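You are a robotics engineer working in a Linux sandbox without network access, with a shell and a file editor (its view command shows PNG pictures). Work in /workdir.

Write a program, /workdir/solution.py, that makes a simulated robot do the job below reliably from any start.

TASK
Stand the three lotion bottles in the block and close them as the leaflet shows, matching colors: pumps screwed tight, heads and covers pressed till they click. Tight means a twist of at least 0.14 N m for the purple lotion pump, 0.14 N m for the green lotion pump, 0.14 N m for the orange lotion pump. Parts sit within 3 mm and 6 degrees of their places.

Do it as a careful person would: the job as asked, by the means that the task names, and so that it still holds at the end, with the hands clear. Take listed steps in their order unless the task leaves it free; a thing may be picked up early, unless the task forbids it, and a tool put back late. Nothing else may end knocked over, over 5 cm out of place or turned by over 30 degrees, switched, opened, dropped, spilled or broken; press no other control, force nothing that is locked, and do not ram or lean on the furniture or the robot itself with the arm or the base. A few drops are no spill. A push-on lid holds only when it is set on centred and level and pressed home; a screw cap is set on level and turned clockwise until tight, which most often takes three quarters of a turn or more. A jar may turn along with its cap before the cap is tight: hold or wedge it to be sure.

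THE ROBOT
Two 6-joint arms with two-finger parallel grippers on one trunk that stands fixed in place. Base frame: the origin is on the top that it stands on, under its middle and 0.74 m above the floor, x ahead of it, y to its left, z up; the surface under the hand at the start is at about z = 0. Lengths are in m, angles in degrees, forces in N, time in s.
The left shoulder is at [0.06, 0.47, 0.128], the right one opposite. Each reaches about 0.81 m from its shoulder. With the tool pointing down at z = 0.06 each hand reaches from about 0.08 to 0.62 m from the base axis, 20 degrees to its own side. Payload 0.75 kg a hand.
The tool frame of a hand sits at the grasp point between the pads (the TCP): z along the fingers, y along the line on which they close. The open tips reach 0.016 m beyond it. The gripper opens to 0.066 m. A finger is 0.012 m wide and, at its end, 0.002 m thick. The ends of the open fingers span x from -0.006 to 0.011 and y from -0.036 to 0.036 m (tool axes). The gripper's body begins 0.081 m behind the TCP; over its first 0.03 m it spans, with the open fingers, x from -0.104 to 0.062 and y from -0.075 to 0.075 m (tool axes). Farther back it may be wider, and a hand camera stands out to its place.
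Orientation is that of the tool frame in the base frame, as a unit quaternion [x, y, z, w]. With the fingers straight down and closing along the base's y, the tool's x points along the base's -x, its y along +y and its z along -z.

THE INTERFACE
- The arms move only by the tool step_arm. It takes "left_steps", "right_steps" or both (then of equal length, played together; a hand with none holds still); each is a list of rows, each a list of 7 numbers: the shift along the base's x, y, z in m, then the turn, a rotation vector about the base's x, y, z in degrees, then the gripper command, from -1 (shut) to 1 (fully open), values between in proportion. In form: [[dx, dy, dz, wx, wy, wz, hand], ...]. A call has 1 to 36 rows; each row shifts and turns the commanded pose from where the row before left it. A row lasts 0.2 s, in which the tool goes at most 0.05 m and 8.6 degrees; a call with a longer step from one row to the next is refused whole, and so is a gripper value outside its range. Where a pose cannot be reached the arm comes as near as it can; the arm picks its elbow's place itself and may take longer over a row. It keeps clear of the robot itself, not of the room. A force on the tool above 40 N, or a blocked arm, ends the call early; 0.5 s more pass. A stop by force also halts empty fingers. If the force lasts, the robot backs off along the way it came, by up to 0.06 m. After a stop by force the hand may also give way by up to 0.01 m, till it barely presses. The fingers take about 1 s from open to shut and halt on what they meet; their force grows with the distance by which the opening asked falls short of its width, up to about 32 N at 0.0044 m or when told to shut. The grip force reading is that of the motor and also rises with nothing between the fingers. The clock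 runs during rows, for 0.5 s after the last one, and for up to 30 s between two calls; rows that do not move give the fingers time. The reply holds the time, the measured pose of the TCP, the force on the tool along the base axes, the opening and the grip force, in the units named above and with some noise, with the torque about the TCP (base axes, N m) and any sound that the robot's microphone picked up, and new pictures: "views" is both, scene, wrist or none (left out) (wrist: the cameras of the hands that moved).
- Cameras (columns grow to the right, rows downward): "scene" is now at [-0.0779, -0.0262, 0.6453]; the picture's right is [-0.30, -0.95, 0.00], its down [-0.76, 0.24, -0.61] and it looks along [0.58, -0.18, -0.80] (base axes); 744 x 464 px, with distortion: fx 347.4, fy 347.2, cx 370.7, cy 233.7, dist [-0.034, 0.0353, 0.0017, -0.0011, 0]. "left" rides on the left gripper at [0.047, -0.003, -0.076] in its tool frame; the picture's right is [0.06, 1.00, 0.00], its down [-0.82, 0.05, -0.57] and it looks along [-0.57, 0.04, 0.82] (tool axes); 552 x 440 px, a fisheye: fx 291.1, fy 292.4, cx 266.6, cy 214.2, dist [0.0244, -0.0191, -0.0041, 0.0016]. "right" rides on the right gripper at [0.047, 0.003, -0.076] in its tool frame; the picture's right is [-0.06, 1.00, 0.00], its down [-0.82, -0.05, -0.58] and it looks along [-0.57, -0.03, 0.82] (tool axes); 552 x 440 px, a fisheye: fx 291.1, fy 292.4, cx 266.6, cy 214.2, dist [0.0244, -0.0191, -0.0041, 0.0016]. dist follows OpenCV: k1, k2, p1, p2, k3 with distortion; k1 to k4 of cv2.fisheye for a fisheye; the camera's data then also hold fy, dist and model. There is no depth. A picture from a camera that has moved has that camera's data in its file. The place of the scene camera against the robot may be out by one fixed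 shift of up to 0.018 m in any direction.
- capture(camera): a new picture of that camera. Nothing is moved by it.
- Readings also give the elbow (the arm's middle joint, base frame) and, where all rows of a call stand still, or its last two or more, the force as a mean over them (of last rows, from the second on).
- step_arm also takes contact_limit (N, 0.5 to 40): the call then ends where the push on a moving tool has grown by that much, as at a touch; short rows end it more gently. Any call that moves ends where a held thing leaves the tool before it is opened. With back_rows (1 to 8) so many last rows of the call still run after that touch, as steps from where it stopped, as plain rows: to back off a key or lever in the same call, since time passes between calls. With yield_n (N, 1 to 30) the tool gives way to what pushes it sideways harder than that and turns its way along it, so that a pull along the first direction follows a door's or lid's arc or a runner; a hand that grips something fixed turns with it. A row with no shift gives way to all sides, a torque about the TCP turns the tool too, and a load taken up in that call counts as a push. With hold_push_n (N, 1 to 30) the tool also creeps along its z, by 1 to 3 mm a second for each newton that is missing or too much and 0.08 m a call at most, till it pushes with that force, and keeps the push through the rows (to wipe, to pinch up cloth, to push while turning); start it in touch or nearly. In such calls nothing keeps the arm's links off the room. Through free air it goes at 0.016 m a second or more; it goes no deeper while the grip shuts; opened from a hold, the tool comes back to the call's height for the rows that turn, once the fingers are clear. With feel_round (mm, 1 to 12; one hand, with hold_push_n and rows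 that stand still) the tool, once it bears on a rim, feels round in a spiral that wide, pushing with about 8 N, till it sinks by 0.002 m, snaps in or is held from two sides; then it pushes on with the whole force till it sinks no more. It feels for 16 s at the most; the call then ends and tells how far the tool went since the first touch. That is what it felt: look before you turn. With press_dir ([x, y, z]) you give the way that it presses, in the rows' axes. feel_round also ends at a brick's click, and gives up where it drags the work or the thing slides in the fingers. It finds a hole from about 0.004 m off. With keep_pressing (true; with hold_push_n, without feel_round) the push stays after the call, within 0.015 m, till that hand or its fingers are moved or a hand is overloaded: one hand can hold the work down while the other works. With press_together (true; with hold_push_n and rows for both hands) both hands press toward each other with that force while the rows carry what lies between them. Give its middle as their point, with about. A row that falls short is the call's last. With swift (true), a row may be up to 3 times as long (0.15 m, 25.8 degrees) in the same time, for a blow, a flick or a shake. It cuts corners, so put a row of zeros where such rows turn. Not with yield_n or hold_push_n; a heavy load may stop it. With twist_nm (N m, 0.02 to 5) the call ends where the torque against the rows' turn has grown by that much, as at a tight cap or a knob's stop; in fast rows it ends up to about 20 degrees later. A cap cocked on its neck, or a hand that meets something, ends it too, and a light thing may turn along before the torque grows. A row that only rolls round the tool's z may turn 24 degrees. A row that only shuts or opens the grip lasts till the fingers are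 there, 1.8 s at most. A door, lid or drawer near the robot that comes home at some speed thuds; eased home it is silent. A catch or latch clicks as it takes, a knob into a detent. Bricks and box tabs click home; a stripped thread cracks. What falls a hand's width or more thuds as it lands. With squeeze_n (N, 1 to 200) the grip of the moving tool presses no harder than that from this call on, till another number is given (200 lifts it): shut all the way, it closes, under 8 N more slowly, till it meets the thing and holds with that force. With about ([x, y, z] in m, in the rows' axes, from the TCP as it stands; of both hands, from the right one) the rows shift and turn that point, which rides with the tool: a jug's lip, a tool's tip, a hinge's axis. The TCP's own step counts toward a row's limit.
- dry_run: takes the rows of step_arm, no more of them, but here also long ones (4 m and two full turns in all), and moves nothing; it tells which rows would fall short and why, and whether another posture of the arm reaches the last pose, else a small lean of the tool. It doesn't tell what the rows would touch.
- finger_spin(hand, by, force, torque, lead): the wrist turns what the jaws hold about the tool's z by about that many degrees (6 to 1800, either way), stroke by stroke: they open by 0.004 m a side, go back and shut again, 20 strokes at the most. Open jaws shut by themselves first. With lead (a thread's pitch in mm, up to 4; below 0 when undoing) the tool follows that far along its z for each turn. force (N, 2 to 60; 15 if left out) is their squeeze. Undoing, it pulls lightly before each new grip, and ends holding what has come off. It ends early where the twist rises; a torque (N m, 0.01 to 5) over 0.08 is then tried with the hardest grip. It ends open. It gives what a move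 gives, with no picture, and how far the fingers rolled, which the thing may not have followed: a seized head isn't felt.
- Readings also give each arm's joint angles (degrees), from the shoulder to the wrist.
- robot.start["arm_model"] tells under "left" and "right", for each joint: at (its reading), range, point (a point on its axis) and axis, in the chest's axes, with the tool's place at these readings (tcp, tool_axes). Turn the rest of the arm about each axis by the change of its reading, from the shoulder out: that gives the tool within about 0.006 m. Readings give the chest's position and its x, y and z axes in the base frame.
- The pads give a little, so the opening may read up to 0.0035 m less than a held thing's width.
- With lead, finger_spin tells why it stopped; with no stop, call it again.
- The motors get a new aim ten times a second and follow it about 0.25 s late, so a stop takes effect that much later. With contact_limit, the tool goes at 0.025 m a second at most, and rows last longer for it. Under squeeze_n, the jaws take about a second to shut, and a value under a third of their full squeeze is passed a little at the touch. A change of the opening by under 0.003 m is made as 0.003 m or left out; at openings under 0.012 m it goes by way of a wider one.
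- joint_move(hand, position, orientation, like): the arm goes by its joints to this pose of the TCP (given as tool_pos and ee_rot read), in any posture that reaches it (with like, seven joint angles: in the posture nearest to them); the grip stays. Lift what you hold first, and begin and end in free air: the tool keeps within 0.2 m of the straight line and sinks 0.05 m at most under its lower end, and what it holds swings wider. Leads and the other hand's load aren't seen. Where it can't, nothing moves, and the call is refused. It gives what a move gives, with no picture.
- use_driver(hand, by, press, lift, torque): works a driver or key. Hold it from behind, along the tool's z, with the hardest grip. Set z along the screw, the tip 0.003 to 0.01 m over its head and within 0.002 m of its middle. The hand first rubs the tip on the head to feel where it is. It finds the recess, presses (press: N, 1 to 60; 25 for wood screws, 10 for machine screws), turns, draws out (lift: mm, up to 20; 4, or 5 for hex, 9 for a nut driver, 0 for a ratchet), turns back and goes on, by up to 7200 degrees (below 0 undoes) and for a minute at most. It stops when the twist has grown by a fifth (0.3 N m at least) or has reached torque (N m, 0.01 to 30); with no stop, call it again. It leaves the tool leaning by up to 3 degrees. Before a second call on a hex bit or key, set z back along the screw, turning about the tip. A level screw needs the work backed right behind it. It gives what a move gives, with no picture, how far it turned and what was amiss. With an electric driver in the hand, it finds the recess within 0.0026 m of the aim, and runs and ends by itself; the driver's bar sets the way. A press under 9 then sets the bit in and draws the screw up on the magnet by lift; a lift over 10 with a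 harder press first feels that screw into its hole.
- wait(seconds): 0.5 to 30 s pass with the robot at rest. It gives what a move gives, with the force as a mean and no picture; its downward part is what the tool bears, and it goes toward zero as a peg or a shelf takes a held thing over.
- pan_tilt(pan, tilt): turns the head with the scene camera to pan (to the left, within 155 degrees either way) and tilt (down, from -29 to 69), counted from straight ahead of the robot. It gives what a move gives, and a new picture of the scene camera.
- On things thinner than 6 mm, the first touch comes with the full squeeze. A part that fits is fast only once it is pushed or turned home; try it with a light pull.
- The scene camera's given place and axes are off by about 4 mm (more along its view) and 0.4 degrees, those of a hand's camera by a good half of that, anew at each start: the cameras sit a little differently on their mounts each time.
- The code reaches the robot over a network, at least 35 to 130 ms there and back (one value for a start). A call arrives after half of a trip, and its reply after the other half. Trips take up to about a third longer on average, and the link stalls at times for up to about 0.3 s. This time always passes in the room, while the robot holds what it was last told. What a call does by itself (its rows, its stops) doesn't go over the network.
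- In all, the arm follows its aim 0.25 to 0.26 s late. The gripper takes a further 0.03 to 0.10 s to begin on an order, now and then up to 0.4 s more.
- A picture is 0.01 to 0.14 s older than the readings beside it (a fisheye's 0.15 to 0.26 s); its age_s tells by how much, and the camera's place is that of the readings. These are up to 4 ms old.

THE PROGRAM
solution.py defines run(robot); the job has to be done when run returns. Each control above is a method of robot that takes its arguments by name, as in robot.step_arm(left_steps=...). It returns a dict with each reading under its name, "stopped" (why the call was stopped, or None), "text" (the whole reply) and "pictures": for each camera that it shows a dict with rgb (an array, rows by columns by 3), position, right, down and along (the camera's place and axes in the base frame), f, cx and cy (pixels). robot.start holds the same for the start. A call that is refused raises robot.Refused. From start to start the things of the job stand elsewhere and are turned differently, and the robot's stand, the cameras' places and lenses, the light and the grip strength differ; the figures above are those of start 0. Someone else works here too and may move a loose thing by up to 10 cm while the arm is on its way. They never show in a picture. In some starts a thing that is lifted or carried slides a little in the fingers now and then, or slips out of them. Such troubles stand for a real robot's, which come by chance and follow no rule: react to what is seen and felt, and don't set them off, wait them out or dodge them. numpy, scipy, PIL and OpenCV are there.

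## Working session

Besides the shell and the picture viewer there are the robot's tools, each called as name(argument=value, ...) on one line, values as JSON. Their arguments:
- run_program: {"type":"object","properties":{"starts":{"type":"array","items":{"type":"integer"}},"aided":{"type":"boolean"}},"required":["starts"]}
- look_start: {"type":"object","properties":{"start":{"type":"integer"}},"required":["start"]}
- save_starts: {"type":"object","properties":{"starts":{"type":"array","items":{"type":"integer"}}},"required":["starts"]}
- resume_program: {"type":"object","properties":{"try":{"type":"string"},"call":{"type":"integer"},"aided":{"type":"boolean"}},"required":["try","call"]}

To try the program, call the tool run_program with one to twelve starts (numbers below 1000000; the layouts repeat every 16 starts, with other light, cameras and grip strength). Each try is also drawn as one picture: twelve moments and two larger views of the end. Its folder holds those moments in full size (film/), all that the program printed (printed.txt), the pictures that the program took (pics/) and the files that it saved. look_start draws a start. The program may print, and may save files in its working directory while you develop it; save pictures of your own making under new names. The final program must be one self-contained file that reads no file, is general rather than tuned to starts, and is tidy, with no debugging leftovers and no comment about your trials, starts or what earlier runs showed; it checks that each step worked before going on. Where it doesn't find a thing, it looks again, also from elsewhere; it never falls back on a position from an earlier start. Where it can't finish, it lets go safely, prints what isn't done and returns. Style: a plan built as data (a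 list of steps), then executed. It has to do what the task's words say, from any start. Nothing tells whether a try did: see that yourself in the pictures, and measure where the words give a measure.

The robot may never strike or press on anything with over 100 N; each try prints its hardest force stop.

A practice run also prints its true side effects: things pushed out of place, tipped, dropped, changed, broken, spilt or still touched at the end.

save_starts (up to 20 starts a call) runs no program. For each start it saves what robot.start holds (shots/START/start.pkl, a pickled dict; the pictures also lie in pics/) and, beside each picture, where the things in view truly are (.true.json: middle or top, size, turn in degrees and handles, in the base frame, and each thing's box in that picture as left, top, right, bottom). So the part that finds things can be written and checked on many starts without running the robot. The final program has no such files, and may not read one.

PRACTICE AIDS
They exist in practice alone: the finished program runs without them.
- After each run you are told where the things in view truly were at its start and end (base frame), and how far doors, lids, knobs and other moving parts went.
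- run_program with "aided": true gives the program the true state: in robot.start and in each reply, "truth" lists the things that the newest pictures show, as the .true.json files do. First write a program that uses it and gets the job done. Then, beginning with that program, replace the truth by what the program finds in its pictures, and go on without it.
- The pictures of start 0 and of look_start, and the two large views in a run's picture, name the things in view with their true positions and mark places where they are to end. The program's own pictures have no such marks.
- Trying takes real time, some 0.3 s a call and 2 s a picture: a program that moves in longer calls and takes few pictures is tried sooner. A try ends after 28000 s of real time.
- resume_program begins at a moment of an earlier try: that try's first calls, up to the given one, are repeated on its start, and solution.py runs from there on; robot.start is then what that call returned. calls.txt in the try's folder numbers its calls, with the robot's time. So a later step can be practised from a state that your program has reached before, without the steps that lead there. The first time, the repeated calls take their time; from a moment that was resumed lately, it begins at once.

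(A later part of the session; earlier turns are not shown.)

```bash
cd /workdir && cat src/e_arm.py src/f_plan.py
```

```text
# ---------------------------------------------------------------- driving an arm

FULL_OPENING = 0.066
SLACK = DEG * np.array([0.4, 1.3, 0.65, 1.5, 1.7, 1.5])  # by how much each joint trails its command, per N m
STIFFNESS = 2500  # N / m, of the hand against what it presses on


class Trouble(Exception):
    """A step did not go as planned; the robot looks again and plans anew."""


class Link:
    """Calls the robot and keeps its newest readings."""

    def __init__(self, robot):
        self.robot, self.state, self.snaps = robot, dict(robot.start), 0

    def call(self, name, **arguments):
        try:
            reply = getattr(self.robot, name)(**arguments)
        except self.robot.Refused as refusal:
            raise Trouble(f"{name} was refused: {refusal}") from None
        self.state = {key: value for key, value in self.state.items() if "mean" not in key} | reply
        self.snaps += "snap" in str(reply.get("heard"))
        return reply


def sag(hand, q):
    """By how much each soft joint's command has to lead it to bear the arm's weight."""
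    _, axes, T = chain(hand, q)
    upper, fore = np.sin(q[1] + CRANK), np.sin(q[1] + q[2])
    wrist = axes @ np.cross(Z, T[:3, 2]) * [0, 0, 0, -0.7, -0.5, 0]
    return DEG * (wrist + [0, -0.24 - 1.55 * upper - 0.24 * fore, -0.2 + 0.1 * upper - 0.2 * fore, 0, 0, 0])


def friction(hand, q):
    """By how much more a moving joint trails its command; at the shoulder that grows with the load."""
    return SLACK * [0.08, 0.41 + 0.305 * abs(sag(hand, q)[1]) / DEG, 0.55, 0.03, 0.115, 0.02]


class Arm:
    """One arm, moved in true (calibrated) coordinates. Its commands lead the joints by sag and friction."""

    def __init__(self, link, hand, calibration):
        self.link, self.hand, self.calibration = link, hand, calibration
        self.opening, self.load = FULL_OPENING, 0.0

    def reading(self, name):
        return np.array(self.link.state[f"{self.hand}_{name}"], float)

    @property
    def q(self):
        coarse = self.reading("joint angles")[[0, 1, 3, 4, 5, 6]] * DEG
        T = pose(self.reading("tool_pos"), Rotation.from_quat(self.reading("ee_rot")).as_matrix())
        fine = inverse_near(self.hand, T, coarse)
        return fine if np.abs(fine - coarse).max() < 2 * DEG else coarse

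    @property
    def pose(self):
        return self.calibration.tool(self.hand, self.q)

    @property
    def width(self):
        return float(self.reading("gripper_width"))

    def joints(self, T):
        return self.calibration.joints(self.hand, T)

    def load_torques(self, q):
        return -self.load * jacobian(self.hand, q)[5]

    def lead(self):
        """The share of each joint's friction by which the command now leads it."""
        if f"{self.hand}_mean force" not in self.link.state:
            self.play()
        q = self.q
        points, axes, _ = chain(self.hand, q)
        torques = np.cross(axes, points[3] - points) @ self.reading("mean force") + axes @ self.reading("torque")
        torques -= self.load_torques(q) + [0, 0.135 - 0.094 * sag(self.hand, q)[1] / DEG, 0.06, 0, 0, 0]
        limit = 1.2 + 0.4 * self.load
        return np.clip(-SLACK * torques / friction(self.hand, q), -limit, limit)

    def play(self, twists=(), still=3, may_stop=False, **options):
        """Moves the command by the twists, then rests. Returns the last reply."""
        grip, rows = float(np.clip(2 * self.opening / FULL_OPENING - 1, -1, 1)), []
        for step in twists:
            n = int(max(norm(step[3:]) / 0.049, norm(step[:3]) / (8.4 * DEG))) + 1
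            rows += [[*step[3:] / n, *step[:3] / n / DEG, grip]] * n
        rows += [[0, 0, 0, 0, 0, 0, grip]] * still
        for batch in np.array_split(rows, (len(rows) + 35) // 36):
            reply = self.link.call("step_arm", **{f"{self.hand}_steps": batch.tolist()}, **options)
            if reply["stopped"] and not may_stop:
                raise Trouble(f"the {self.hand} arm was stopped: {reply['stopped']}")
            if reply["stopped"]:
                break
        return reply

    def send(self, targets, **options):
        """Commands pairs of joint angles and leads, one after the other."""
        lead = self.lead()
        commands = [forward(self.hand, q + sag(self.hand, q) - SLACK * self.load_torques(q) + by * friction(self.hand, q))
                    for q, by in [(self.q, lead), *targets]]
        return self.play(map(twist_between, commands, commands[1:]), **options)

    def follow(self, path, **options):
        """Runs through a list of joint angles."""
        targets, lead = [], self.lead()
        for q, step in zip(path, np.diff(path, axis=0, prepend=[self.q])):
            lead = np.where(np.abs(step) > 0.02 * DEG, np.sign(step), lead)
            targets.append((q, lead))
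        return self.send(targets, **options)

    def trace(self, poses, **options):
        """Runs through a stack of tool poses."""
        path = self.joints(np.array(poses))
        if not np.isfinite(path).all() or np.abs(np.diff(path, axis=0, prepend=[self.q])).max() > 45 * DEG:
            raise Trouble("a pose is out of reach")
        return self.follow(path, **options)

    def move(self, T, pace=0.008, **options):
        """Goes straight to T, by `pace` in each row."""
        start = self.pose
        step = twist_between(start, T)
        n = int(max(norm(step[3:]), norm(step[:3]) / 8) / pace) + 1
        return self.trace([nudged(start, step * k / n) for k in range(1, n + 1)], **options)

    def settle(self, T, across=0.0008, along=0.0015, rounds=5):
        """Corrects the command, joint by joint, until the tool rests at T."""
        goal = self.joints(T)
        for _ in range(rounds if np.isfinite(goal).all() else 0):
            lead, q, miss = self.lead(), self.q, twist_between(self.pose, T)
            if norm(miss[3:5]) < across and abs(miss[5]) < along and norm(miss[:3]) < 1.2 * DEG:
                break
            error = goal - q
            effect = jacobian(self.hand, q) * error
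            share = np.max([norm(effect[3:5].T) / across, np.abs(effect[5]) / along, np.abs(error) / DEG], 0)
            off = share > 0.4
            self.send([(q + 0.9 * off * error, np.where(off, np.sign(error), 0.7 * lead))])
        if norm(twist_between(self.pose, T)[3:]) > 0.005:
            raise Trouble("the hand could not be brought into place")

    def set_jaws(self, opening, **options):
        self.opening = opening
        return self.play(**options)

    def push(self, force, rows=10, **options):
        """Creeps straight down until it presses with the force, then takes the load off again."""
        reply = self.play(still=rows, may_stop=True, hold_push_n=force, press_dir=[0, 0, -1], **options)
        self.play(may_stop=True)
        load = self.link.state.get(f"{self.hand}_mean force", 0 * Z)[2]
        if load > 5:
            self.play([np.r_[0 * Z, (load - 3) / STIFFNESS * Z]])
        return reply


# ---------------------------------------------------------------- clearance and paths

JOINT_LOW = np.array([-170, -25, 26, -165, 15, -168]) * DEG
JOINT_HIGH = np.array([170, 67, 160, 165, 120, 168]) * DEG
STAND = [cylinder(0.06, 0, 0.7)] + [cylinder(radius, 0, top).placed(pose(SHOULDER[hand] * [1, 1, 0]))
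                                    for hand in HANDS for radius, top in ((0.125, 0.025), (0.08, 0.17))]
WALLS = [box((0.3, side * 0.7, 0.5), (1, 0.1, 0.5)) for side in (-1, 1)] + [box((0.82, 0, 0.5), (0.1, 1, 0.5))]
BODY_BALLS = np.array([[x, y, -0.085, 0.018] for x in (-0.01, 0.01) for y in np.linspace(-0.064, 0.064, 6)]
                      + [[0.051, 0, -0.080, 0.017], [0.035, 0, -0.092, 0.016], [-0.055, 0, -0.115, 0.028]]
                      + [[x, y, z, 0.016] for x, z in ((-0.075, -0.103), (-0.098, -0.098), (-0.105, -0.120),
                                                       (-0.08, -0.128)) for y in (-0.013, 0.013)]
                      + [[0, 0, z, 0.042] for z in (-0.125, -0.16, -0.2)])


@functools.cache
def hand_balls(opening):
    """Balls (x, y, z, radius) in tool axes that outline the hand, with some room to spare."""
    sections, balls = np.array(FINGER_SECTIONS)[::-1], []
    for side, z in itertools.product((-1, 1), np.r_[0.016, 0.012, 0.007, np.arange(0, -0.07, -0.008)]):
        x0, x1, y0, y1 = (np.interp(z, sections[:, 0], column) for column in sections[:, 1:].T)
        spare = np.interp(z, [-0.04, 0.012], [0.002, 0.0003])
        balls += [[x, side * (opening / 2 + y), z, spare] for x in np.linspace(x0, x1, 3) for y in (y0, y1)]
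    return np.vstack([balls, BODY_BALLS])


def ball_gaps(T, balls, solids, enough=0.03):
    """For each pose in the stack T: the least gap between the balls, carried by it, and the solids."""
    gaps = np.full(len(T), enough)
    if len(T) == 0:
        return gaps
    groups = np.pad(balls, ((0, -len(balls) % 12), (0, 0)), "edge").reshape(-1, 12, 4)
    middles, turns = groups[..., :3].mean(1), T[:, :3, :3].transpose(0, 2, 1)
    radii = (norm(groups[..., :3] - middles[:, None]) + groups[..., 3]).max(1) + enough
    middles = middles @ turns + T[:, None, :3, 3]
    low, high = middles.min(0) - radii[:, None], middles.max(0) + radii[:, None]
    for solid in solids:
        extent = np.abs(solid.T[:3, :3]) @ solid.half
        near = np.nonzero(((low < solid.T[:3, 3] + extent) & (high > solid.T[:3, 3] - extent)).all(1))[0]
        if len(near):
            i, k = np.nonzero(solid.distance(middles[:, near]) < radii[near])
            points = groups[near[k], :, :3] @ turns[i] + T[i, None, :3, 3]
            np.minimum.at(gaps, i, (solid.distance(points) - groups[near[k], :, 3]).min(1))
    return gaps


def elbow_of(hand, q):
    heading, slope = SIDE[hand] * q[..., 0], q[..., 1] + CRANK
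    way = np.stack([np.cos(heading) * np.sin(slope), np.sin(heading) * np.sin(slope), np.cos(slope)], -1)
    return SHOULDER[hand] + UPPER_ARM * way


def posture_ok(hand, T, q, solids):
    """Which postures keep within the joints' range, with the forearm clear of hand and solids."""
    ok = ((q > JOINT_LOW) & (q < JOINT_HIGH)).all(1)
    elbow, wrist = elbow_of(hand, q[ok]), carry_each(T[ok], -HAND_LENGTH * Z)
    forearm = elbow[:, None] + np.linspace(0, 0.9, 8)[:, None] * (wrist - elbow)[:, None]
    clear = norm(forearm - carry_each(T[ok], np.array([-0.09, 0, -0.117]))[:, None]).min(1) > 0.07
    for solid in solids:
        if solid.T[2, 3] + solid.half.max() > 0.16 and solid is not TABLE:
            clear &= solid.distance(forearm).min(1) > 0.04
    ok[ok] = clear
    return ok


def arm_solids(hand, T):
    """Solids that hold an arm whose tool is at T."""
    joints = [SHOULDER[hand], np.nan_to_num(elbow_of(hand, inverse(hand, T))), carry(T, -HAND_LENGTH * Z)]
    limbs = [cylinder(0.05, -0.03, norm(b - a) + 0.03).placed(pose(a, turn_onto(Z, unit(b - a))))
             for a, b in zip(joints, joints[1:])]
    return limbs + [box((-0.025, 0, -0.11), (0.095, 0.08, 0.045)).placed(T), box((0, 0, -0.025), (0.03, 0.065, 0.042)).placed(T)]


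def joint_path(hand, a, b):
    """Joint angles from a to b, spaced to be played as rows, slower near both ends."""
    sweep = max(np.abs(b - a).max(), np.abs(b - a)[[1, 2, 4]].sum() / 2)
    step = twist_between(forward(hand, a), forward(hand, b))
    n = int(max(norm(step[3:]) / 0.03, norm(step[:3]) / (7 * DEG), sweep / (7 * DEG))) + 2
    share = np.arange(1, n + 1) / n
    return a + (share - 0.08 * np.sin(2 * np.pi * share))[:, None] * (b - a)


def waypoints(hand, q, chance):
    """Postures by which the hand may get away from q: higher, drawn back, or nearer to a raised rest."""
    T, rest = forward(hand, q), np.r_[np.clip(q[0], 20 * DEG, 75 * DEG), 0, 75 * DEG, 0, 75 * DEG, q[5]]
    lifted = [shifted(T, up * Z) @ pose(-back * Z) for up in (0, 0.025, 0.05, 0.09, 0.15) for back in (0, 0.03, 0.07)]
    share = chance.uniform(0, 1, (60, 1))
    blends = q + share * (rest - q + chance.normal(0, DEG, (60, 6)) * [20, 10, 15, 15, 15, 25])
    found = np.vstack([q, inverse(hand, np.array(lifted[1:])), blends])
    return found[np.isfinite(found).all(1)]


def free_path(arm, goal, balls, solids, chance, margin):
    """A short joint path to the goal, over two waypoints, that keeps the balls clear of the solids."""
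    tools = np.array([arm.calibration.tool(arm.hand, q) for q in (arm.q, goal)])
    end_gaps = ball_gaps(tools, balls, solids)
    first, last = waypoints(arm.hand, arm.q, chance), waypoints(arm.hand, goal, chance)
    nodes = np.vstack([first, last])

    @functools.cache
    def leg(i, j):
        """The path between two nodes, or None if it is not clear."""
        if i == j:
            return nodes[:0]
        path = joint_path(arm.hand, nodes[i], nodes[j])
        postures = np.vstack([path, (path + np.vstack([nodes[i], path[:-1]])) / 2])
        T = np.array([arm.calibration.tool(arm.hand, q) for q in postures])
        away = norm(T[:, None, :3, 3] - tools[:, :3, 3])
        needed = np.minimum((end_gaps - 0.003 + 8 * margin * away).min(1), margin)
        ok = (posture_ok(arm.hand, T, postures, solids) | (away[:, 0] < 0.03)).all()
        return path if ok and (ball_gaps(T, balls, solids) >= needed).all() else None

    n = len(first)
    lengths = norm((nodes[:, None] - nodes) * [1, 1, 0.8, 0.4, 0.4, 0.2]) + 0.05 * (1 - np.eye(len(nodes)))
    totals = lengths[0, :n, None] + lengths[:n, n:] + lengths[n:, n]
    for _ in range(300):
        i, j = np.unravel_index(totals.argmin(), totals.shape)
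        if leg(0, i) is None:
            totals[i] = np.inf
        elif leg(n + j, n) is None:
            totals[:, j] = np.inf
        elif leg(i, n + j) is None:
            totals[i] += 0.06
            totals[:, j] += 0.06
            totals[i, j] = np.inf
        else:
            return np.vstack([leg(0, i), leg(i, n + j), leg(n + j, n)])
    return None


# ---------------------------------------------------------------- grasps, and routes by way of regrasps

PAD_MIDDLE, TIP_REACH = 0.0027, 0.016
CAMERA, SIGHT = np.array([0.047, 0, -0.076]), unit(np.array([-0.57, 0, 0.82]))
ANGLES = np.arange(-180, 180, 7.5) * DEG
STATIONS = ((0.22, 0.0), (0.24, 0.09), (0.24, -0.09), (0.24, 0.2), (0.18, -0.2))


@dataclass
class Site:
    """A pose in which a part rests, and the shifts, each from there, by which it is lifted out."""
    T: np.ndarray
    way_out: np.ndarray
    lean: float = 61 * DEG
    seat: bool = False


@dataclass
class Grasp:
    hand: str
    tool: np.ndarray
    width: float
    opening: float
    cost: float


def grasp_pose(grip, turn, lean, middle=PAD_MIDDLE):
    """The tool in a part's axes."""
    return pose(grip[0] * Z, downward(turn, lean)) @ pose((-middle, 0, grip[1] - TIP_REACH))


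@functools.cache
def holds_of(kind):
    """The ways in which a part can sit in the fingers: the tool in the part's axes, and the width."""
    shape, tools, widths = SHAPES[kind], [], []
    for grip in shape.grips:
        poses = np.array([grasp_pose(grip, turn, lean) for turn in ANGLES[::48 if shape.round else 12] for lean in ANGLES])
        tools += list(poses[ball_gaps(poses, hand_balls(grip[2] + 0.002), shape.solids) > 0])
        widths += [grip[2]] * (len(tools) - len(widths))
    return np.array(tools), np.array(widths)


def withdrawn(shape, tool, share=1.0):
    """The tool drawn back along its fingers until it is clear of the part."""
    height, depth, _ = shape.grips[0]
    return tool @ pose(-share * max(shape.top - height + depth + 0.016, 0.04) * Z)


def about_axis(shape):
    """The turns about its axis that leave a part as it is."""
    return np.array([pose(turn=rot(Z * turn)) for turn in (ANGLES if shape.round else [0])])


def discomfort(q):
    """A cost for postures near the joints' limits or the end of the arm's reach."""
    margin = np.minimum(q - JOINT_LOW, JOINT_HIGH - q)
    return 0.3 * (ramp(margin, 14 * DEG, 0) ** 2).sum(1) + 0.04 * q[:, 3] ** 2 + 0.01 * q[:, 5] ** 2


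class Planner:
    """Plans the hands' poses for one part among the other solids; `chance` varies its choices."""

    def __init__(self, calibration, part, obstacles, parked, chance=None):
        self.calibration, self.part, self.shape = calibration, part, part.shape
        self.obstacles, self.parked, self.chance = obstacles, parked, chance
        self.board = calibration.solids(["board"])[0]
        self.solids = [TABLE, self.board, *obstacles]
        self.holds, self.widths = holds_of(part.kind)
        self.main = self.widths == self.widths[0]

    def gaps(self, stages, opening):
        """The hand's clearance along each column of poses; that of its tips counts threefold."""
        balls, tools = hand_balls(round(opening, 4)), stages.reshape(-1, 4, 4)
        tips, rest = balls[balls[:, 2] >= 0], balls[balls[:, 2] < 0]
        gaps = np.minimum(3 * ball_gaps(tools, tips, self.solids, 0.003), ball_gaps(tools, rest, self.solids, 0.009))
        return gaps.reshape(stages.shape[:2]).min(0)

    def reach(self, hand, stages):
        """The discomfort of running through each column of tool poses; infinite where the arm cannot."""
        ok, cost, last = np.ones(stages.shape[1], bool), np.zeros(stages.shape[1]), None
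        for tools in stages:
            q = self.calibration.joints(hand, tools)
            ok[ok] = posture_ok(hand, tools[ok], q[ok], self.obstacles + self.parked[hand])
            ok &= last is None or np.abs(q - last).max(1) < 50 * DEG
            cost, last = np.fmax(cost, discomfort(q)), q
        return np.where(ok, cost, np.inf)

    def rate(self, site, tools, width):
        """Per hand and tool pose: the cost of taking or leaving the part at a site, and the opening to use."""
        lean, roll = np.arccos(np.clip(-tools[:, 2, 2], -1, 1)), np.abs(tools[:, 2, 1])
        index = np.nonzero((lean < site.lean) & (roll < 0.51))[0]
        stages = np.array([withdrawn(self.shape, tools), tools, *(tools + pose(s) - np.eye(4) for s in site.way_out)])
        costs = np.full((2, len(tools)), np.inf)
        costs[:, index] = [self.reach(hand, stages[:, index]) for hand in HANDS]
        index = index[np.isfinite(costs[:, index]).any(0)]
        carried = self.gaps(stages[1:, index], width)
        crowding, openings = np.full(len(tools), np.inf), np.zeros(len(tools))
        for play, extra in ((0.018, 0), (0.012, 0.05), (0.007, 0.3)):
            undecided = (crowding[index] > extra + 0.05) & (carried > -0.002)
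            index, carried = index[undecided], carried[undecided]
            back, at = stages[:2, index]
            gap = np.minimum(carried, self.gaps(np.array([at, 0.4 * back + 0.6 * at, back]), width + play))
            cost = np.where(gap > -0.002, extra + 1.2 * (1 - gap / 0.009) ** 2, np.inf)
            openings[index[cost < crowding[index]]] = width + play
            crowding[index] = np.minimum(crowding[index], cost)
        costs += crowding + 2 * roll ** 2 + (0.6 if site.seat else 0.25) * (lean / site.lean) ** 2
        return costs + (0 if self.chance is None else self.chance.uniform(0, 0.8, costs.shape)), openings

    def choose(self, site, tools, width, hands=HANDS):
        """The best of the tool poses at a site."""
        costs, openings = self.rate(site, tools, width)
        costs[[hand not in hands for hand in HANDS]] = np.inf
        h, i = np.unravel_index(costs.argmin(), costs.shape)
        return Grasp(HANDS[h], tools[i], width, openings[i], costs[h, i])

    def release(self, hold, site):
        """The best way to leave the held part at a site."""
        return self.choose(site, site.T @ about_axis(self.shape) @ inv(hold.grip), hold.width, [hold.arm.hand])

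    def starts(self):
        """The part's present pose, with each way out that is free."""
        T = self.part.T
        if self.shape.round and abs(T[2, 2]) < 0.95:
            T = T @ pose(turn=rot(Z * np.arctan2(T[2, 1], T[2, 0])))
        allowed = min(ball_gaps(T[None], self.shape.balls, self.obstacles)[0], 0.001) - 0.0015

        def free(*corners):
            shifts = np.vstack([np.linspace(a, b, 12) for a, b in zip((0 * Z, *corners), corners)])
            return ball_gaps(np.array([shifted(T, s) for s in shifts]), self.shape.balls, self.obstacles).min() > allowed

        if self.part.upright or free(0.09 * Z):
            return [Site(T, np.array([max(0.035, self.part.upright * (0.003 - self.shape.bottom)) * Z]))]
        sites = []
        for turn in ANGLES[::6]:
            slides = [rot(Z * turn) @ [slide, 0, 0.008] for slide in (0.012, 0.024, 0.036, 0.05, 0.07, 0.09, 0.11)]
            slides = [s for s in slides if free(0.008 * Z, s, s + 0.08 * Z)]
            sites += [Site(T, np.array([0.008 * Z, s, s + 0.02 * Z])) for s in slides[:2]]
        return sites

    def stations(self):
        """Free, level spots where the part may be set down, in each useful posture."""
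        grid = np.array(list(itertools.product(np.arange(0.1, 0.3, 0.01), np.arange(-0.28, 0.281, 0.01), [0])))
        room = np.min([solid.distance(grid + 0.026 * Z) for solid in self.obstacles], 0)
        on_board = np.all([self.board.distance(grid + 0.03 * way) < 0 for way in (X, -X, Y, -Y)], 0)
        level = on_board | (self.board.distance(grid) > 0.04)
        R = self.part.T[:3, :3]
        side = np.abs(R[2, :2]).argmax()
        lying = rot(Y * np.pi / 2) if self.shape.round else turn_onto(R[:, side] * np.sign(R[2, side]), Z) @ R
        postures = [] if self.part.kind == "pump" else [(np.eye(3), self.shape.half[2])]
        if self.part.kind == "pump" or not self.part.upright:
            postures.append((lying, self.shape.half[0]))
        sites = []
        for anchor, (R, height) in itertools.product(STATIONS, postures):
            i = np.where(level, np.minimum(room, 0.07) - 0.25 * norm(grid[:, :2] - anchor), -1).argmax()
            place = grid[i] + (height + BOARD_TOP * on_board[i] + 0.0004) * Z
            poses = np.array([pose(place, rot(Z * turn) @ R) for turn in ANGLES[::48 if self.shape.round and R[2, 2] > 0.5 else 4]])
            sites += [Site(T, np.array([0.035 * Z])) for T in poses[ball_gaps(poses, self.shape.balls, self.obstacles) > 0.012]]
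        return sites

    def options(self, site, wanted):
        """Per hand and wanted hold: the cost of the best grasp at a site, and that grasp."""
        costs, grasps = np.full((2, len(self.holds)), np.inf), {}
        for width in set(self.widths[wanted]):
            index = np.nonzero(wanted & (self.widths == width))[0]
            tools = site.T @ about_axis(self.shape)[::2 if abs(site.T[2, 2]) > 0.95 else 1] @ self.holds[index, None]
            rated, openings = self.rate(site, tools.reshape(-1, 4, 4), width)
            rated, openings = rated.reshape(2, *tools.shape[:2]), openings.reshape(tools.shape[:2])
            costs[:, index] = rated.min(2) + 0.3 * ~self.main[index]
            for h, i in np.argwhere(np.isfinite(costs[:, index])):
                j = rated[h, i].argmin()
                grasps[h * len(self.holds) + index[i]] = Grasp(HANDS[h], tools[i, j], width, openings[i, j], rated[h, i, j])
        return costs.ravel(), grasps

    def pickups(self):
        return [(site, self.options(site, self.main | (abs(site.T[2, 2]) < 0.7))) for site in self.starts()]

    @property
    def difficulty(self):
        """The cost of the easiest grasp of the part where it is."""
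        return min([costs.min() for _, (costs, _) in self.pickups] + [9])

    def route(self, seat, direct):
        """The first leg of the cheapest route to the seat: the site to leave, the grasp, the site to go to."""
        if self.difficulty >= 9:
            raise Trouble(f"no hand can take the {self.part}")
        sites, options = map(list, zip((seat, self.options(seat, self.main)), *self.pickups))
        starts = slice(1, len(sites))
        usable = np.isfinite([costs for costs, _ in options[starts]]).reshape(-1, len(self.holds)).any(0)
        if not direct or min((costs + options[0][0]).min() for costs, _ in options[starts]) > 1.1:
            sites += self.stations()
            options += [self.options(site, self.main | usable) for site in sites[starts.stop:]]
        costs = np.array([costs for costs, _ in options])
        legs = np.array([1 + (row + costs).min(1) for row in costs])
        legs[:, starts] = np.inf
        legs[starts, 0] += 0 if direct else np.inf
        remaining = np.r_[0, np.full(len(sites) - 1, np.inf)]
        for _ in range(3):
            remaining = np.minimum(remaining, (legs + remaining).min(1))
        totals = legs[starts] + remaining
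        if not np.isfinite(totals).any():
            raise Trouble(f"there is no way to bring the {self.part} to its place")
        a, b = np.unravel_index(totals.argmin(), totals.shape)
        return sites[1 + a], options[1 + a][1][(costs[1 + a] + costs[b]).argmin()], sites[b]

    def stroke(self, middle):
        """The hand, and the longest run of tool poses, for turning the part clockwise about this middle."""
        site, best = Site(pose(middle), np.array([0 * Z])), (-np.inf, None, None)
        for lean in np.array([0, 5, -5, 10, -10, 18]) * DEG:
            tools = site.T @ about_axis(self.shape)[::-1] @ grasp_pose((0, 0.0025), 0, lean, 0)
            ends, clear = self.rate(site, tools, self.widths[0])[0], self.gaps(tools[None], self.widths[0] + 0.016) > 0.006
            for hand, end in zip(HANDS, ends):
                cost, q = np.where(clear, self.reach(hand, tools[None]), np.inf), self.calibration.joints(hand, tools)
                for first, count in itertools.product(np.nonzero(np.isfinite(end))[0], (9, 13, 19, 25, 33)):
                    run = (first + np.arange(count)) % len(tools)
                    worth = count / 33 - cost[run].max() - 0.3 * end[first] - 3 * abs(lean) - 0.5 * (lean != 0)
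                    if worth > best[0] and np.abs(np.diff(q[run], axis=0)).max() < 20 * DEG:
                        best = worth, hand, tools[run]
        if best[1] is None:
            raise Trouble(f"no hand can turn the {self.part}")
        return best[1:]

    def viewpoint(self, side):
        """The hand and tool pose whose camera shows the part best from the given direction."""
        turns = [downward(yaw, lean * DEG) for yaw in ANGLES[::2] for lean in (-15, 0, 15, 30, 42)]
        tools = np.array([pose(self.part.middle - R @ (distance * SIGHT + CAMERA), R)
                          for R in turns for distance in (0.16, 0.2, 0.25)])
        eyes = carry_each(tools, CAMERA)
        clear = ball_gaps(tools, hand_balls(FULL_OPENING), self.solids + self.part.solids) > 0.02
        for solid in self.obstacles:
            clear &= ~solid.hides(self.part.middle, eyes)
        worth = unit(eyes - self.part.middle) @ side - 2 * norm(eyes - self.part.middle)
        worth = np.where(clear, worth - 0.3 * np.array([self.reach(hand, tools[None]) for hand in HANDS]), -np.inf)
        if not np.isfinite(worth).any():
            raise Trouble(f"no camera can look at the {self.part}")
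        h, i = np.unravel_index(worth.argmax(), worth.shape)
        return HANDS[h], tools[i]
```

```bash
cd /workdir && cat src/d_parts.py
```

```text
# ---------------------------------------------------------------- the parts

@dataclass
class Shape:
    """A kind of part. Its z points up when it is assembled; a bottle's label looks along -x."""
    coloured: list
    pale: list
    grips: list  # height on the axis, reach of the finger tips beyond it, width; the first serves to assemble
    squeeze: float = 200
    weight: float = 0.0

    def __post_init__(self):
        self.solids = self.coloured + self.pale
        self.half, self.round = self.coloured[0].half, self.coloured[0].round
        self.edges = np.vstack([np.insert(solid_edges(s), 13, i, 1) for i, s in enumerate(self.solids)])
        self.balls = self.edges[::3, [0, 1, 2, 12]]
        self.radius = norm(self.balls).max()
        self.bottom, self.top = (self.edges[:, 2] - self.edges[:, 12]).min(), (self.edges[:, 2] + self.edges[:, 12]).max()


def solid_edges(solid):
    """Samples of the lines that can outline a solid: point, tangent, both faces' normals, rounding."""
    r, _, h = solid.half
    sides, bevel, rows = (24, 0.0005, []) if solid.round else (4, 0.004, [])
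    r, h = r - bevel, h - bevel
    for k in range(sides):
        out, along = rot(Z * 2 * np.pi * k / sides).T[:2]
        beside = rot(Z * 2 * np.pi / sides) @ out
        corner, count = unit(out + beside) if solid.round else out + beside, max(2, round(h / 0.002))
        rows += [[*r * corner + z * Z, *Z, *out, *beside] for z in h * (2 * np.arange(count) + 1 - count) / count]
        if r > 0.005 or k % 4 == 0:
            rows += [[*r * out + s * along + end * h * Z, *along, *out, *end * Z] for end in (-1, 1)
                     for s in ([0] if solid.round else np.linspace(-0.9, 0.9, 9) * r)]
    rows = np.array(rows)
    return np.c_[carry(solid.T, rows[:, :3]), rows[:, 3:], np.full(len(rows), bevel)]


SHAPES = {
    "bottle": Shape([box((0, 0, 0), (0.021, 0.021, 0.035)), cylinder(0.011, 0.035, 0.050)], [],
                    [(0.011, 0.010, 0.042)], squeeze=22, weight=1.25),
    "pump": Shape([cylinder(0.015, -0.00925, 0.00925), cylinder(0.0125, 0.00925, 0.01525)],
                  [cylinder(0.0035, 0.01525, 0.02775), cylinder(0.005, -0.028, -0.00925),
                   cylinder(0.002, -0.06725, -0.028)],
                  [(0.0, 0.006, 0.030), (0.0245, 0.006, 0.007), (-0.021, 0.007, 0.010), (-0.04, 0.007, 0.004),
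                   (-0.058, 0.007, 0.004)]),
    "head": Shape([cylinder(0.0085, -0.0085, 0.0085)], [], [(0.0005, 0.0055, 0.017)]),
    "cover": Shape([cylinder(0.015, -0.017, 0.017)], [], [(0.002, 0.008, 0.030)]),
}
FLIP = pose(turn=rot(X * np.pi))


@dataclass(eq=False)
class Part:
    colour: str
    kind: str
    T: np.ndarray = None
    quality: float = 0.0
    failures: int = 0
    done: bool = False

    def __str__(self):
        return f"{self.colour} {self.kind}"

    @property
    def shape(self):
        return SHAPES[self.kind]

    @property
    def middle(self):
        return self.T[:3, 3]

    @property
    def upright(self):
        return self.T[2, 2] > np.cos(15 * DEG)

    @property
    def solids(self):
        if self.T is None:
            return []
        return [s.placed(self.T, self.colour) for s in self.shape.coloured] + [s.placed(self.T) for s in self.shape.pale]


def outline(part, T, view, solids):
    """The part's visible edge samples: point, tangent, outward, paleness, whether its colour is on both sides."""
    shape, eye, edges = part.shape, carry(inv(T), view.eye), part.shape.edges
    sight = unit(eye - edges[:, :3])
    first, second = (sight * edges[:, 6:9]).sum(1), (sight * edges[:, 9:12]).sum(1)
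    pale, sharp = edges[:, 13] >= len(shape.coloured), (edges[:, 6:9] * edges[:, 9:12]).sum(1) < 0.5
    within = sharp & (np.minimum(first, second) > 0.2) & ~pale
    chosen = within | ((first > 0) != (second > 0))
    edges, within, pale, sight = edges[chosen], within[chosen], pale[chosen], sight[chosen]
    between, across = unit(edges[:, 6:9] + edges[:, 9:12]), unit(np.cross(edges[:, 3:6], sight))
    outward = np.where(within[:, None], between, across * np.sign((across * between).sum(1, keepdims=True)))
    points, seen = edges[:, :3] + edges[:, 12:13] * outward, np.ones(len(edges), bool)
    for i, solid in enumerate(shape.solids if len(shape.solids) > 1 else []):
        seen &= ~solid.hides(eye, points) | (edges[:, 13] == i)
        if i < len(shape.coloured):
            within |= solid.hides(eye, points + 0.001 * outward - 0.1 * sight) & (edges[:, 13] != i)
    rows = place_edges(np.c_[points, edges[:, 3:6], outward, pale, within, edges[:, 11:]][seen], T)
    rows = rows[view.sees(rows[:, :3] + 0.0015 * unit(view.eye - rows[:, :3]), solids)]
    beyond = rows[:, :3] + 0.001 * rows[:, 6:9]
    for solid in (s for s in solids if s.colour == part.colour):
        rows[solid.hides(view.eye, 2 * beyond - view.eye), 10] = 1
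    return rows


def measure(part, T, view, solids, reach):
    """Searches for the part's edges: Jacobian by its twist, offsets (m), strength, resolution, edges."""
    edges = outline(part, T, view, solids)
    if len(edges) < 6:
        return None
    uv, normals = image_normals(view, edges)
    scale, pale, within = view.pixels_per_metre(T[:3, 3]), edges[:, 9:10] > 0, edges[:, 10:11] > 0

    def weigh(line, change, size):
        inner, outer = (view.tint_at(part.colour, line + k * normals[:, None]) for k in (-1.7, 1.7))
        border = np.maximum(inner - outer, 0) + 0.5 * np.minimum(inner, 0.3) * (outer < 0.5)
        trust = np.where(pale, np.where(change.sum(2) < 0, 0.5, 0.2),
                         np.where(within, 0.4 * ramp(np.maximum(inner, outer), 0, 0.3), border))
        return trust * np.minimum(size / 12, 1) * (1 + size / 100) * view.at(view.usable, line)

    offsets, strength = edge_offsets(view, uv, normals, max(2, round(reach * scale)), weigh)
    g = view.gradient(edges[:, :3], normals)
    size = norm(g)
    g = g / size[:, None]
    return np.c_[np.cross(edges[:, :3] - T[:3, 3], g), g], offsets / size, np.minimum(strength, 1), size, edges


def spread(turn, shift, axes=np.eye(3)):
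    """The information matrix of a twist with these deviations (degrees, m) along the given axes."""
    sigma = np.r_[np.broadcast_to(turn, 3) * DEG, np.broadcast_to(shift, 3)]
    both = np.kron(np.eye(2), axes)
    return both @ np.diag(sigma ** -2) @ both.T


def fit(part, T, views, solids, prior, reaches=(0.005, 0.004, 0.003, 0.002, 0.0015, 0.001)):
    """Fits the part's outline to the views, from T. Returns the pose and how well it fits, 0 to 1."""
    start, quality = T, 0.0
    alike = [s for s in solids if s.colour == part.colour and s.distance(T[:3, 3]) < 0.12]
    others = [s for s in solids if s.colour != part.colour]
    hiding = [alike + in_the_way(others, view.eye, T[:3, 3], part.shape.radius + reaches[0]) for view in views]
    for reach in reaches:
        found = [m for view, screens in zip(views, hiding) if (m := measure(part, T, view, screens, reach))]
        if not found:
            return T, 0.0
        J, offsets, strength, scale, edges = (np.concatenate(column) for column in zip(*found))
        width, step, gone = 0.4 * reach + 0.5 / scale, np.zeros(6), twist_between(start, T)
        for _ in range(4):
            miss = offsets - J @ step
            w = strength / (1 + (miss / width) ** 2) ** 2 / (2 * width) ** 2
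            step += np.linalg.solve(J.T @ (J * w[:, None]) + prior, J.T @ (w * miss) - prior @ (gone + step))
        T = nudged(T, step)
        met = np.exp(-0.5 * ((offsets - J @ step) / (0.0003 + 0.2 * reach + 0.4 / scale)) ** 2) * strength
        worth = np.where(edges[:, 9:11].any(1), 0.4, 1) * np.minimum(scale, 1500)
        quality = float(met @ np.minimum(scale, 1500) / (worth.sum() + 4000))
    return T, quality


def best_views(point, views, solids, count):
    """The sharpest views that show the neighbourhood of a point."""
    cloud = point + 0.011 * np.vstack([np.eye(3), -np.eye(3)[:2]])
    worth = [v.sees(cloud, in_the_way(solids, v.eye, point, 0.011)).mean() * v.pixels_per_metre(point) for v in views]
    return [views[i] for i in np.argsort(worth)[::-1][:count] if worth[i] > 100]


def face_colours(T, points, normal, view, solids):
    """The colours at points on a face of a part and this view's worth, which is 0 if it sees them badly."""
    points = carry(T, points)
    facing = unit(view.eye - points.mean(0)) @ T[:3, :3] @ normal
    if facing < 0.25 or not view.sees(points, in_the_way(solids, view.eye, T[:3, 3], 0.04)).all():
        return None, 0.0
    return sample(view.image, view.project(points)), facing ** 2 * view.pixels_per_metre(T[:3, 3]) / 1000


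def label_sign(part, T, view, solids):
    """Above 0 if the face along -x of T shows the white label over its coloured foot; and the view's worth."""
    points = [[-0.021, y, z] for z in (0.003, 0.009, 0.015, -0.014, -0.018, -0.022) for y in (-0.009, 0, 0.009)]
    colours, worth = face_colours(T, points, -X, view, solids)
    if not worth:
        return 0.0, 0.0
    label, foot = (np.median(c / c.mean(1, keepdims=True), 0) / view.white - 1 for c in np.split(colours + 1, 2))
    return 4 * (0.55 - label @ foot / (foot @ foot + 1e-6)), worth


def bore_sign(part, T, view, solids):
    """Above 0 if the end along -z of T is a hollow, unevenly dark, and not a flat face; and the view's worth."""
    points = [rot(Z * k * np.pi / 6) @ [r, 0, -1] * part.shape.half for r in (0.2, 0.45, 0.7) for k in range(12)]
    colours, worth = face_colours(T, points, -Z, view, solids)
    if not worth:
        return 0.0, 0.0
    dark, bright = np.percentile(colours.max(1), [10, 85]) + 2
    body = np.percentile(sample(view.image, view.project(carry(T, 0.7 * part.shape.balls[:, :3]))).max(1), 70) + 2
    return 4 * np.log(bright / dark / 1.3) + 2 * np.log(0.35 * body / dark), worth


def orient(part, views, solids):
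    """Turns the part's frame to its label or open end. Returns how clear the choice was."""
    if part.kind == "pump":
        return 1.0
    if part.kind == "bottle":
        options, sign = [part.T @ pose(turn=rot(Z * k * np.pi / 2)) for k in range(4)], label_sign
    else:
        options, sign = [part.T, part.T @ FLIP], bore_sign
    signs, worths = np.array([[sign(part, T, view, solids) for view in views] for T in options]).transpose(2, 0, 1)
    scores = (np.clip(signs, -1, 1) * worths).sum(1) / (worths.sum(1) + 0.15)
    part.T = options[scores.argmax()]
    return float(np.diff(np.sort(scores))[-1])


VOXEL = 0.005
VOXELS = np.stack(np.meshgrid(np.arange(-0.02, 0.64, VOXEL), np.arange(-0.5, 0.5, VOXEL),
                              np.arange(0.003, 0.15, VOXEL), indexing="ij"), -1).astype(np.float32)


def colour_votes(views, solids):
    """Per colour and voxel: the share of the views that show that colour there."""
    points = VOXELS.reshape(-1, 3)
    hits = np.zeros(len(points), np.float32)
    for view in views:
        strong = (np.max(list(view.tint.values()), 0) > 100) & view.usable
        for i in range(0, len(points), 50000):
            hits[i:i + 50000] += view.at(strong, view.project(points[i:i + 50000]))
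    index = np.nonzero(hits >= 2)[0]
    for solid in solids:
        index = index[solid.distance(points[index]) > 0.002]
    tints, weights = np.zeros((2, len(COLOURS), len(index)))
    for view in views:
        uv = view.project(points[index])
        weight = view.sees(points[index], solids) * np.minimum(view.pixels_per_metre(points[index]) / 1000, 1)
        tint = np.array([view.tint_at(colour, uv) for colour in COLOURS])
        tints += weight * tint
        weights += weight * (1 - 0.8 * (tint.max(0) - tint))
    votes = np.zeros((len(COLOURS), len(points)), np.float32)
    votes[:, index] = ramp(tints / (weights + 0.35), 0.35, 0.75)
    return dict(zip(COLOURS, votes.reshape(-1, *VOXELS.shape[:3])))


def blobs(votes, size, count):
    """The middles of the clearest lumps of about this size in the votes."""
    inner, outer = (ndimage.gaussian_filter(votes, k * size / VOXEL, mode="constant") for k in (0.27, 0.6))
    score = inner - outer
    peaks = np.argwhere((score == ndimage.maximum_filter(score, 5)) & (score > 0.05))
    return [VOXELS[tuple(p)].astype(float) for p in sorted(peaks, key=lambda p: -score[tuple(p)])[:count]]


def support_height(point, solids):
    """The height of the first surface below a point."""
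    line = np.linspace(point, point * [1, 1, 0], 200)
    inside = np.min([s.distance(line) for s in solids], 0) < 0
    return line[inside.argmax(), 2] if inside.any() else 0.0


def resting_poses(part, middle, floor):
    """The ways in which the part may stand or lie near a point, to start a fit from."""
    turns = {"bottle": 8, "pump": 16}.get(part.kind, 4)
    options = [rot(Z * yaw * DEG) for yaw in ((0, 30, 60) if part.kind == "bottle" else (0,))]
    options += [rot(Z * k * np.pi / max(turns / 2, 4)) @ rot(Y * np.pi / 2) for k in range(turns)]
    if part.kind == "pump":
        options += [rot(Z * k * np.pi / 4) @ rot(Y * slope * DEG) for k in range(8) for slope in (78, 123)]
    for R in options:
        height = np.abs(R[2]) @ part.shape.half if abs(R[2, 2]) > 0.9 else part.shape.half[0]
        yield pose(np.r_[middle[:2] - 0.003 * R[:2, 2] * (len(part.shape.solids) > 1), floor + height], R)


def fit_near(part, middle, views, solids):
    """The best pose of the part around a point, in any posture, and its quality."""
    views = best_views(middle, views, solids, 6)
    fits = [fit(part, T, views[:4], solids, spread((1, 1, 6), (0.01, 0.01, 0.0006)), (0.007, 0.005, 0.003))
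            for T in resting_poses(part, middle, support_height(middle, solids))]
    fits = [fit(part, T, views, solids, spread(10, 0.01), (0.003, 0.002, 0.0015, 0.001))
            for T, _ in sorted(fits, key=lambda f: -f[1])[:4]]
    return max(fits, key=lambda f: f[1])


def rests(part, T, solids):
    """Whether the part at T lies on something, neither floating nor sunk in."""
    balls = part.shape.balls
    points = carry(T, balls[:, :3])
    gaps = np.min([s.distance(points) for s in solids], 0) - balls[:, 3]
    lowered = np.min([s.distance(points - 0.003 * Z) for s in solids], 0) - balls[:, 3]
    return ((lowered < 0.001) & (lowered < gaps - 0.002)).any() and np.percentile(gaps, 3) > -0.003


def candidates(part, seat, middles, views, solids):
    """Poses of the part with their qualities: on its seat, around each of the middles, askew on its seat."""
    seat_views = best_views(seat[:3, 3], views, solids, 6)

    def from_seat(rise, turn):
        T, quality = fit(part, seat @ pose(rise * Z, rot(turn * 9 * DEG)), seat_views, solids, spread(8, 0.005))
        return T, quality * (quality > 0.5)

    yield from_seat(0, 0 * Z)
    for middle in middles:
        T, quality = fit_near(part, middle, views, solids)
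        yield T, quality * (1 if rests(part, T, solids) else 0.6)
    yield from itertools.starmap(from_seat, itertools.product((0.005, 0.014, 0.024), (0 * Z, X, -X, Y, -Y)))


def find_parts(seats, views, solids):
    """Finds each part on its seat or anywhere on the table; where one is not found, its pose is None."""
    votes, solids = colour_votes(views, solids), [TABLE, *solids]
    sizes = {"bottle": 0.05, "cover": 0.03, "pump": 0.026, "head": 0.017}
    for kind, size in sizes.items():
        for part in (p for p in seats if p.kind == kind):
            part.T, part.quality = None, 0.0
            for T, quality in candidates(part, seats[part], blobs(votes[part.colour], size, 6), views, solids):
                if quality > max(part.quality, 0.3):
                    part.T, part.quality = T, quality
                if part.quality > 0.65:
                    break
            for solid in part.solids:
                votes[part.colour][solid.distance(VOXELS) < 0.005] = 0
            solids += part.solids
```

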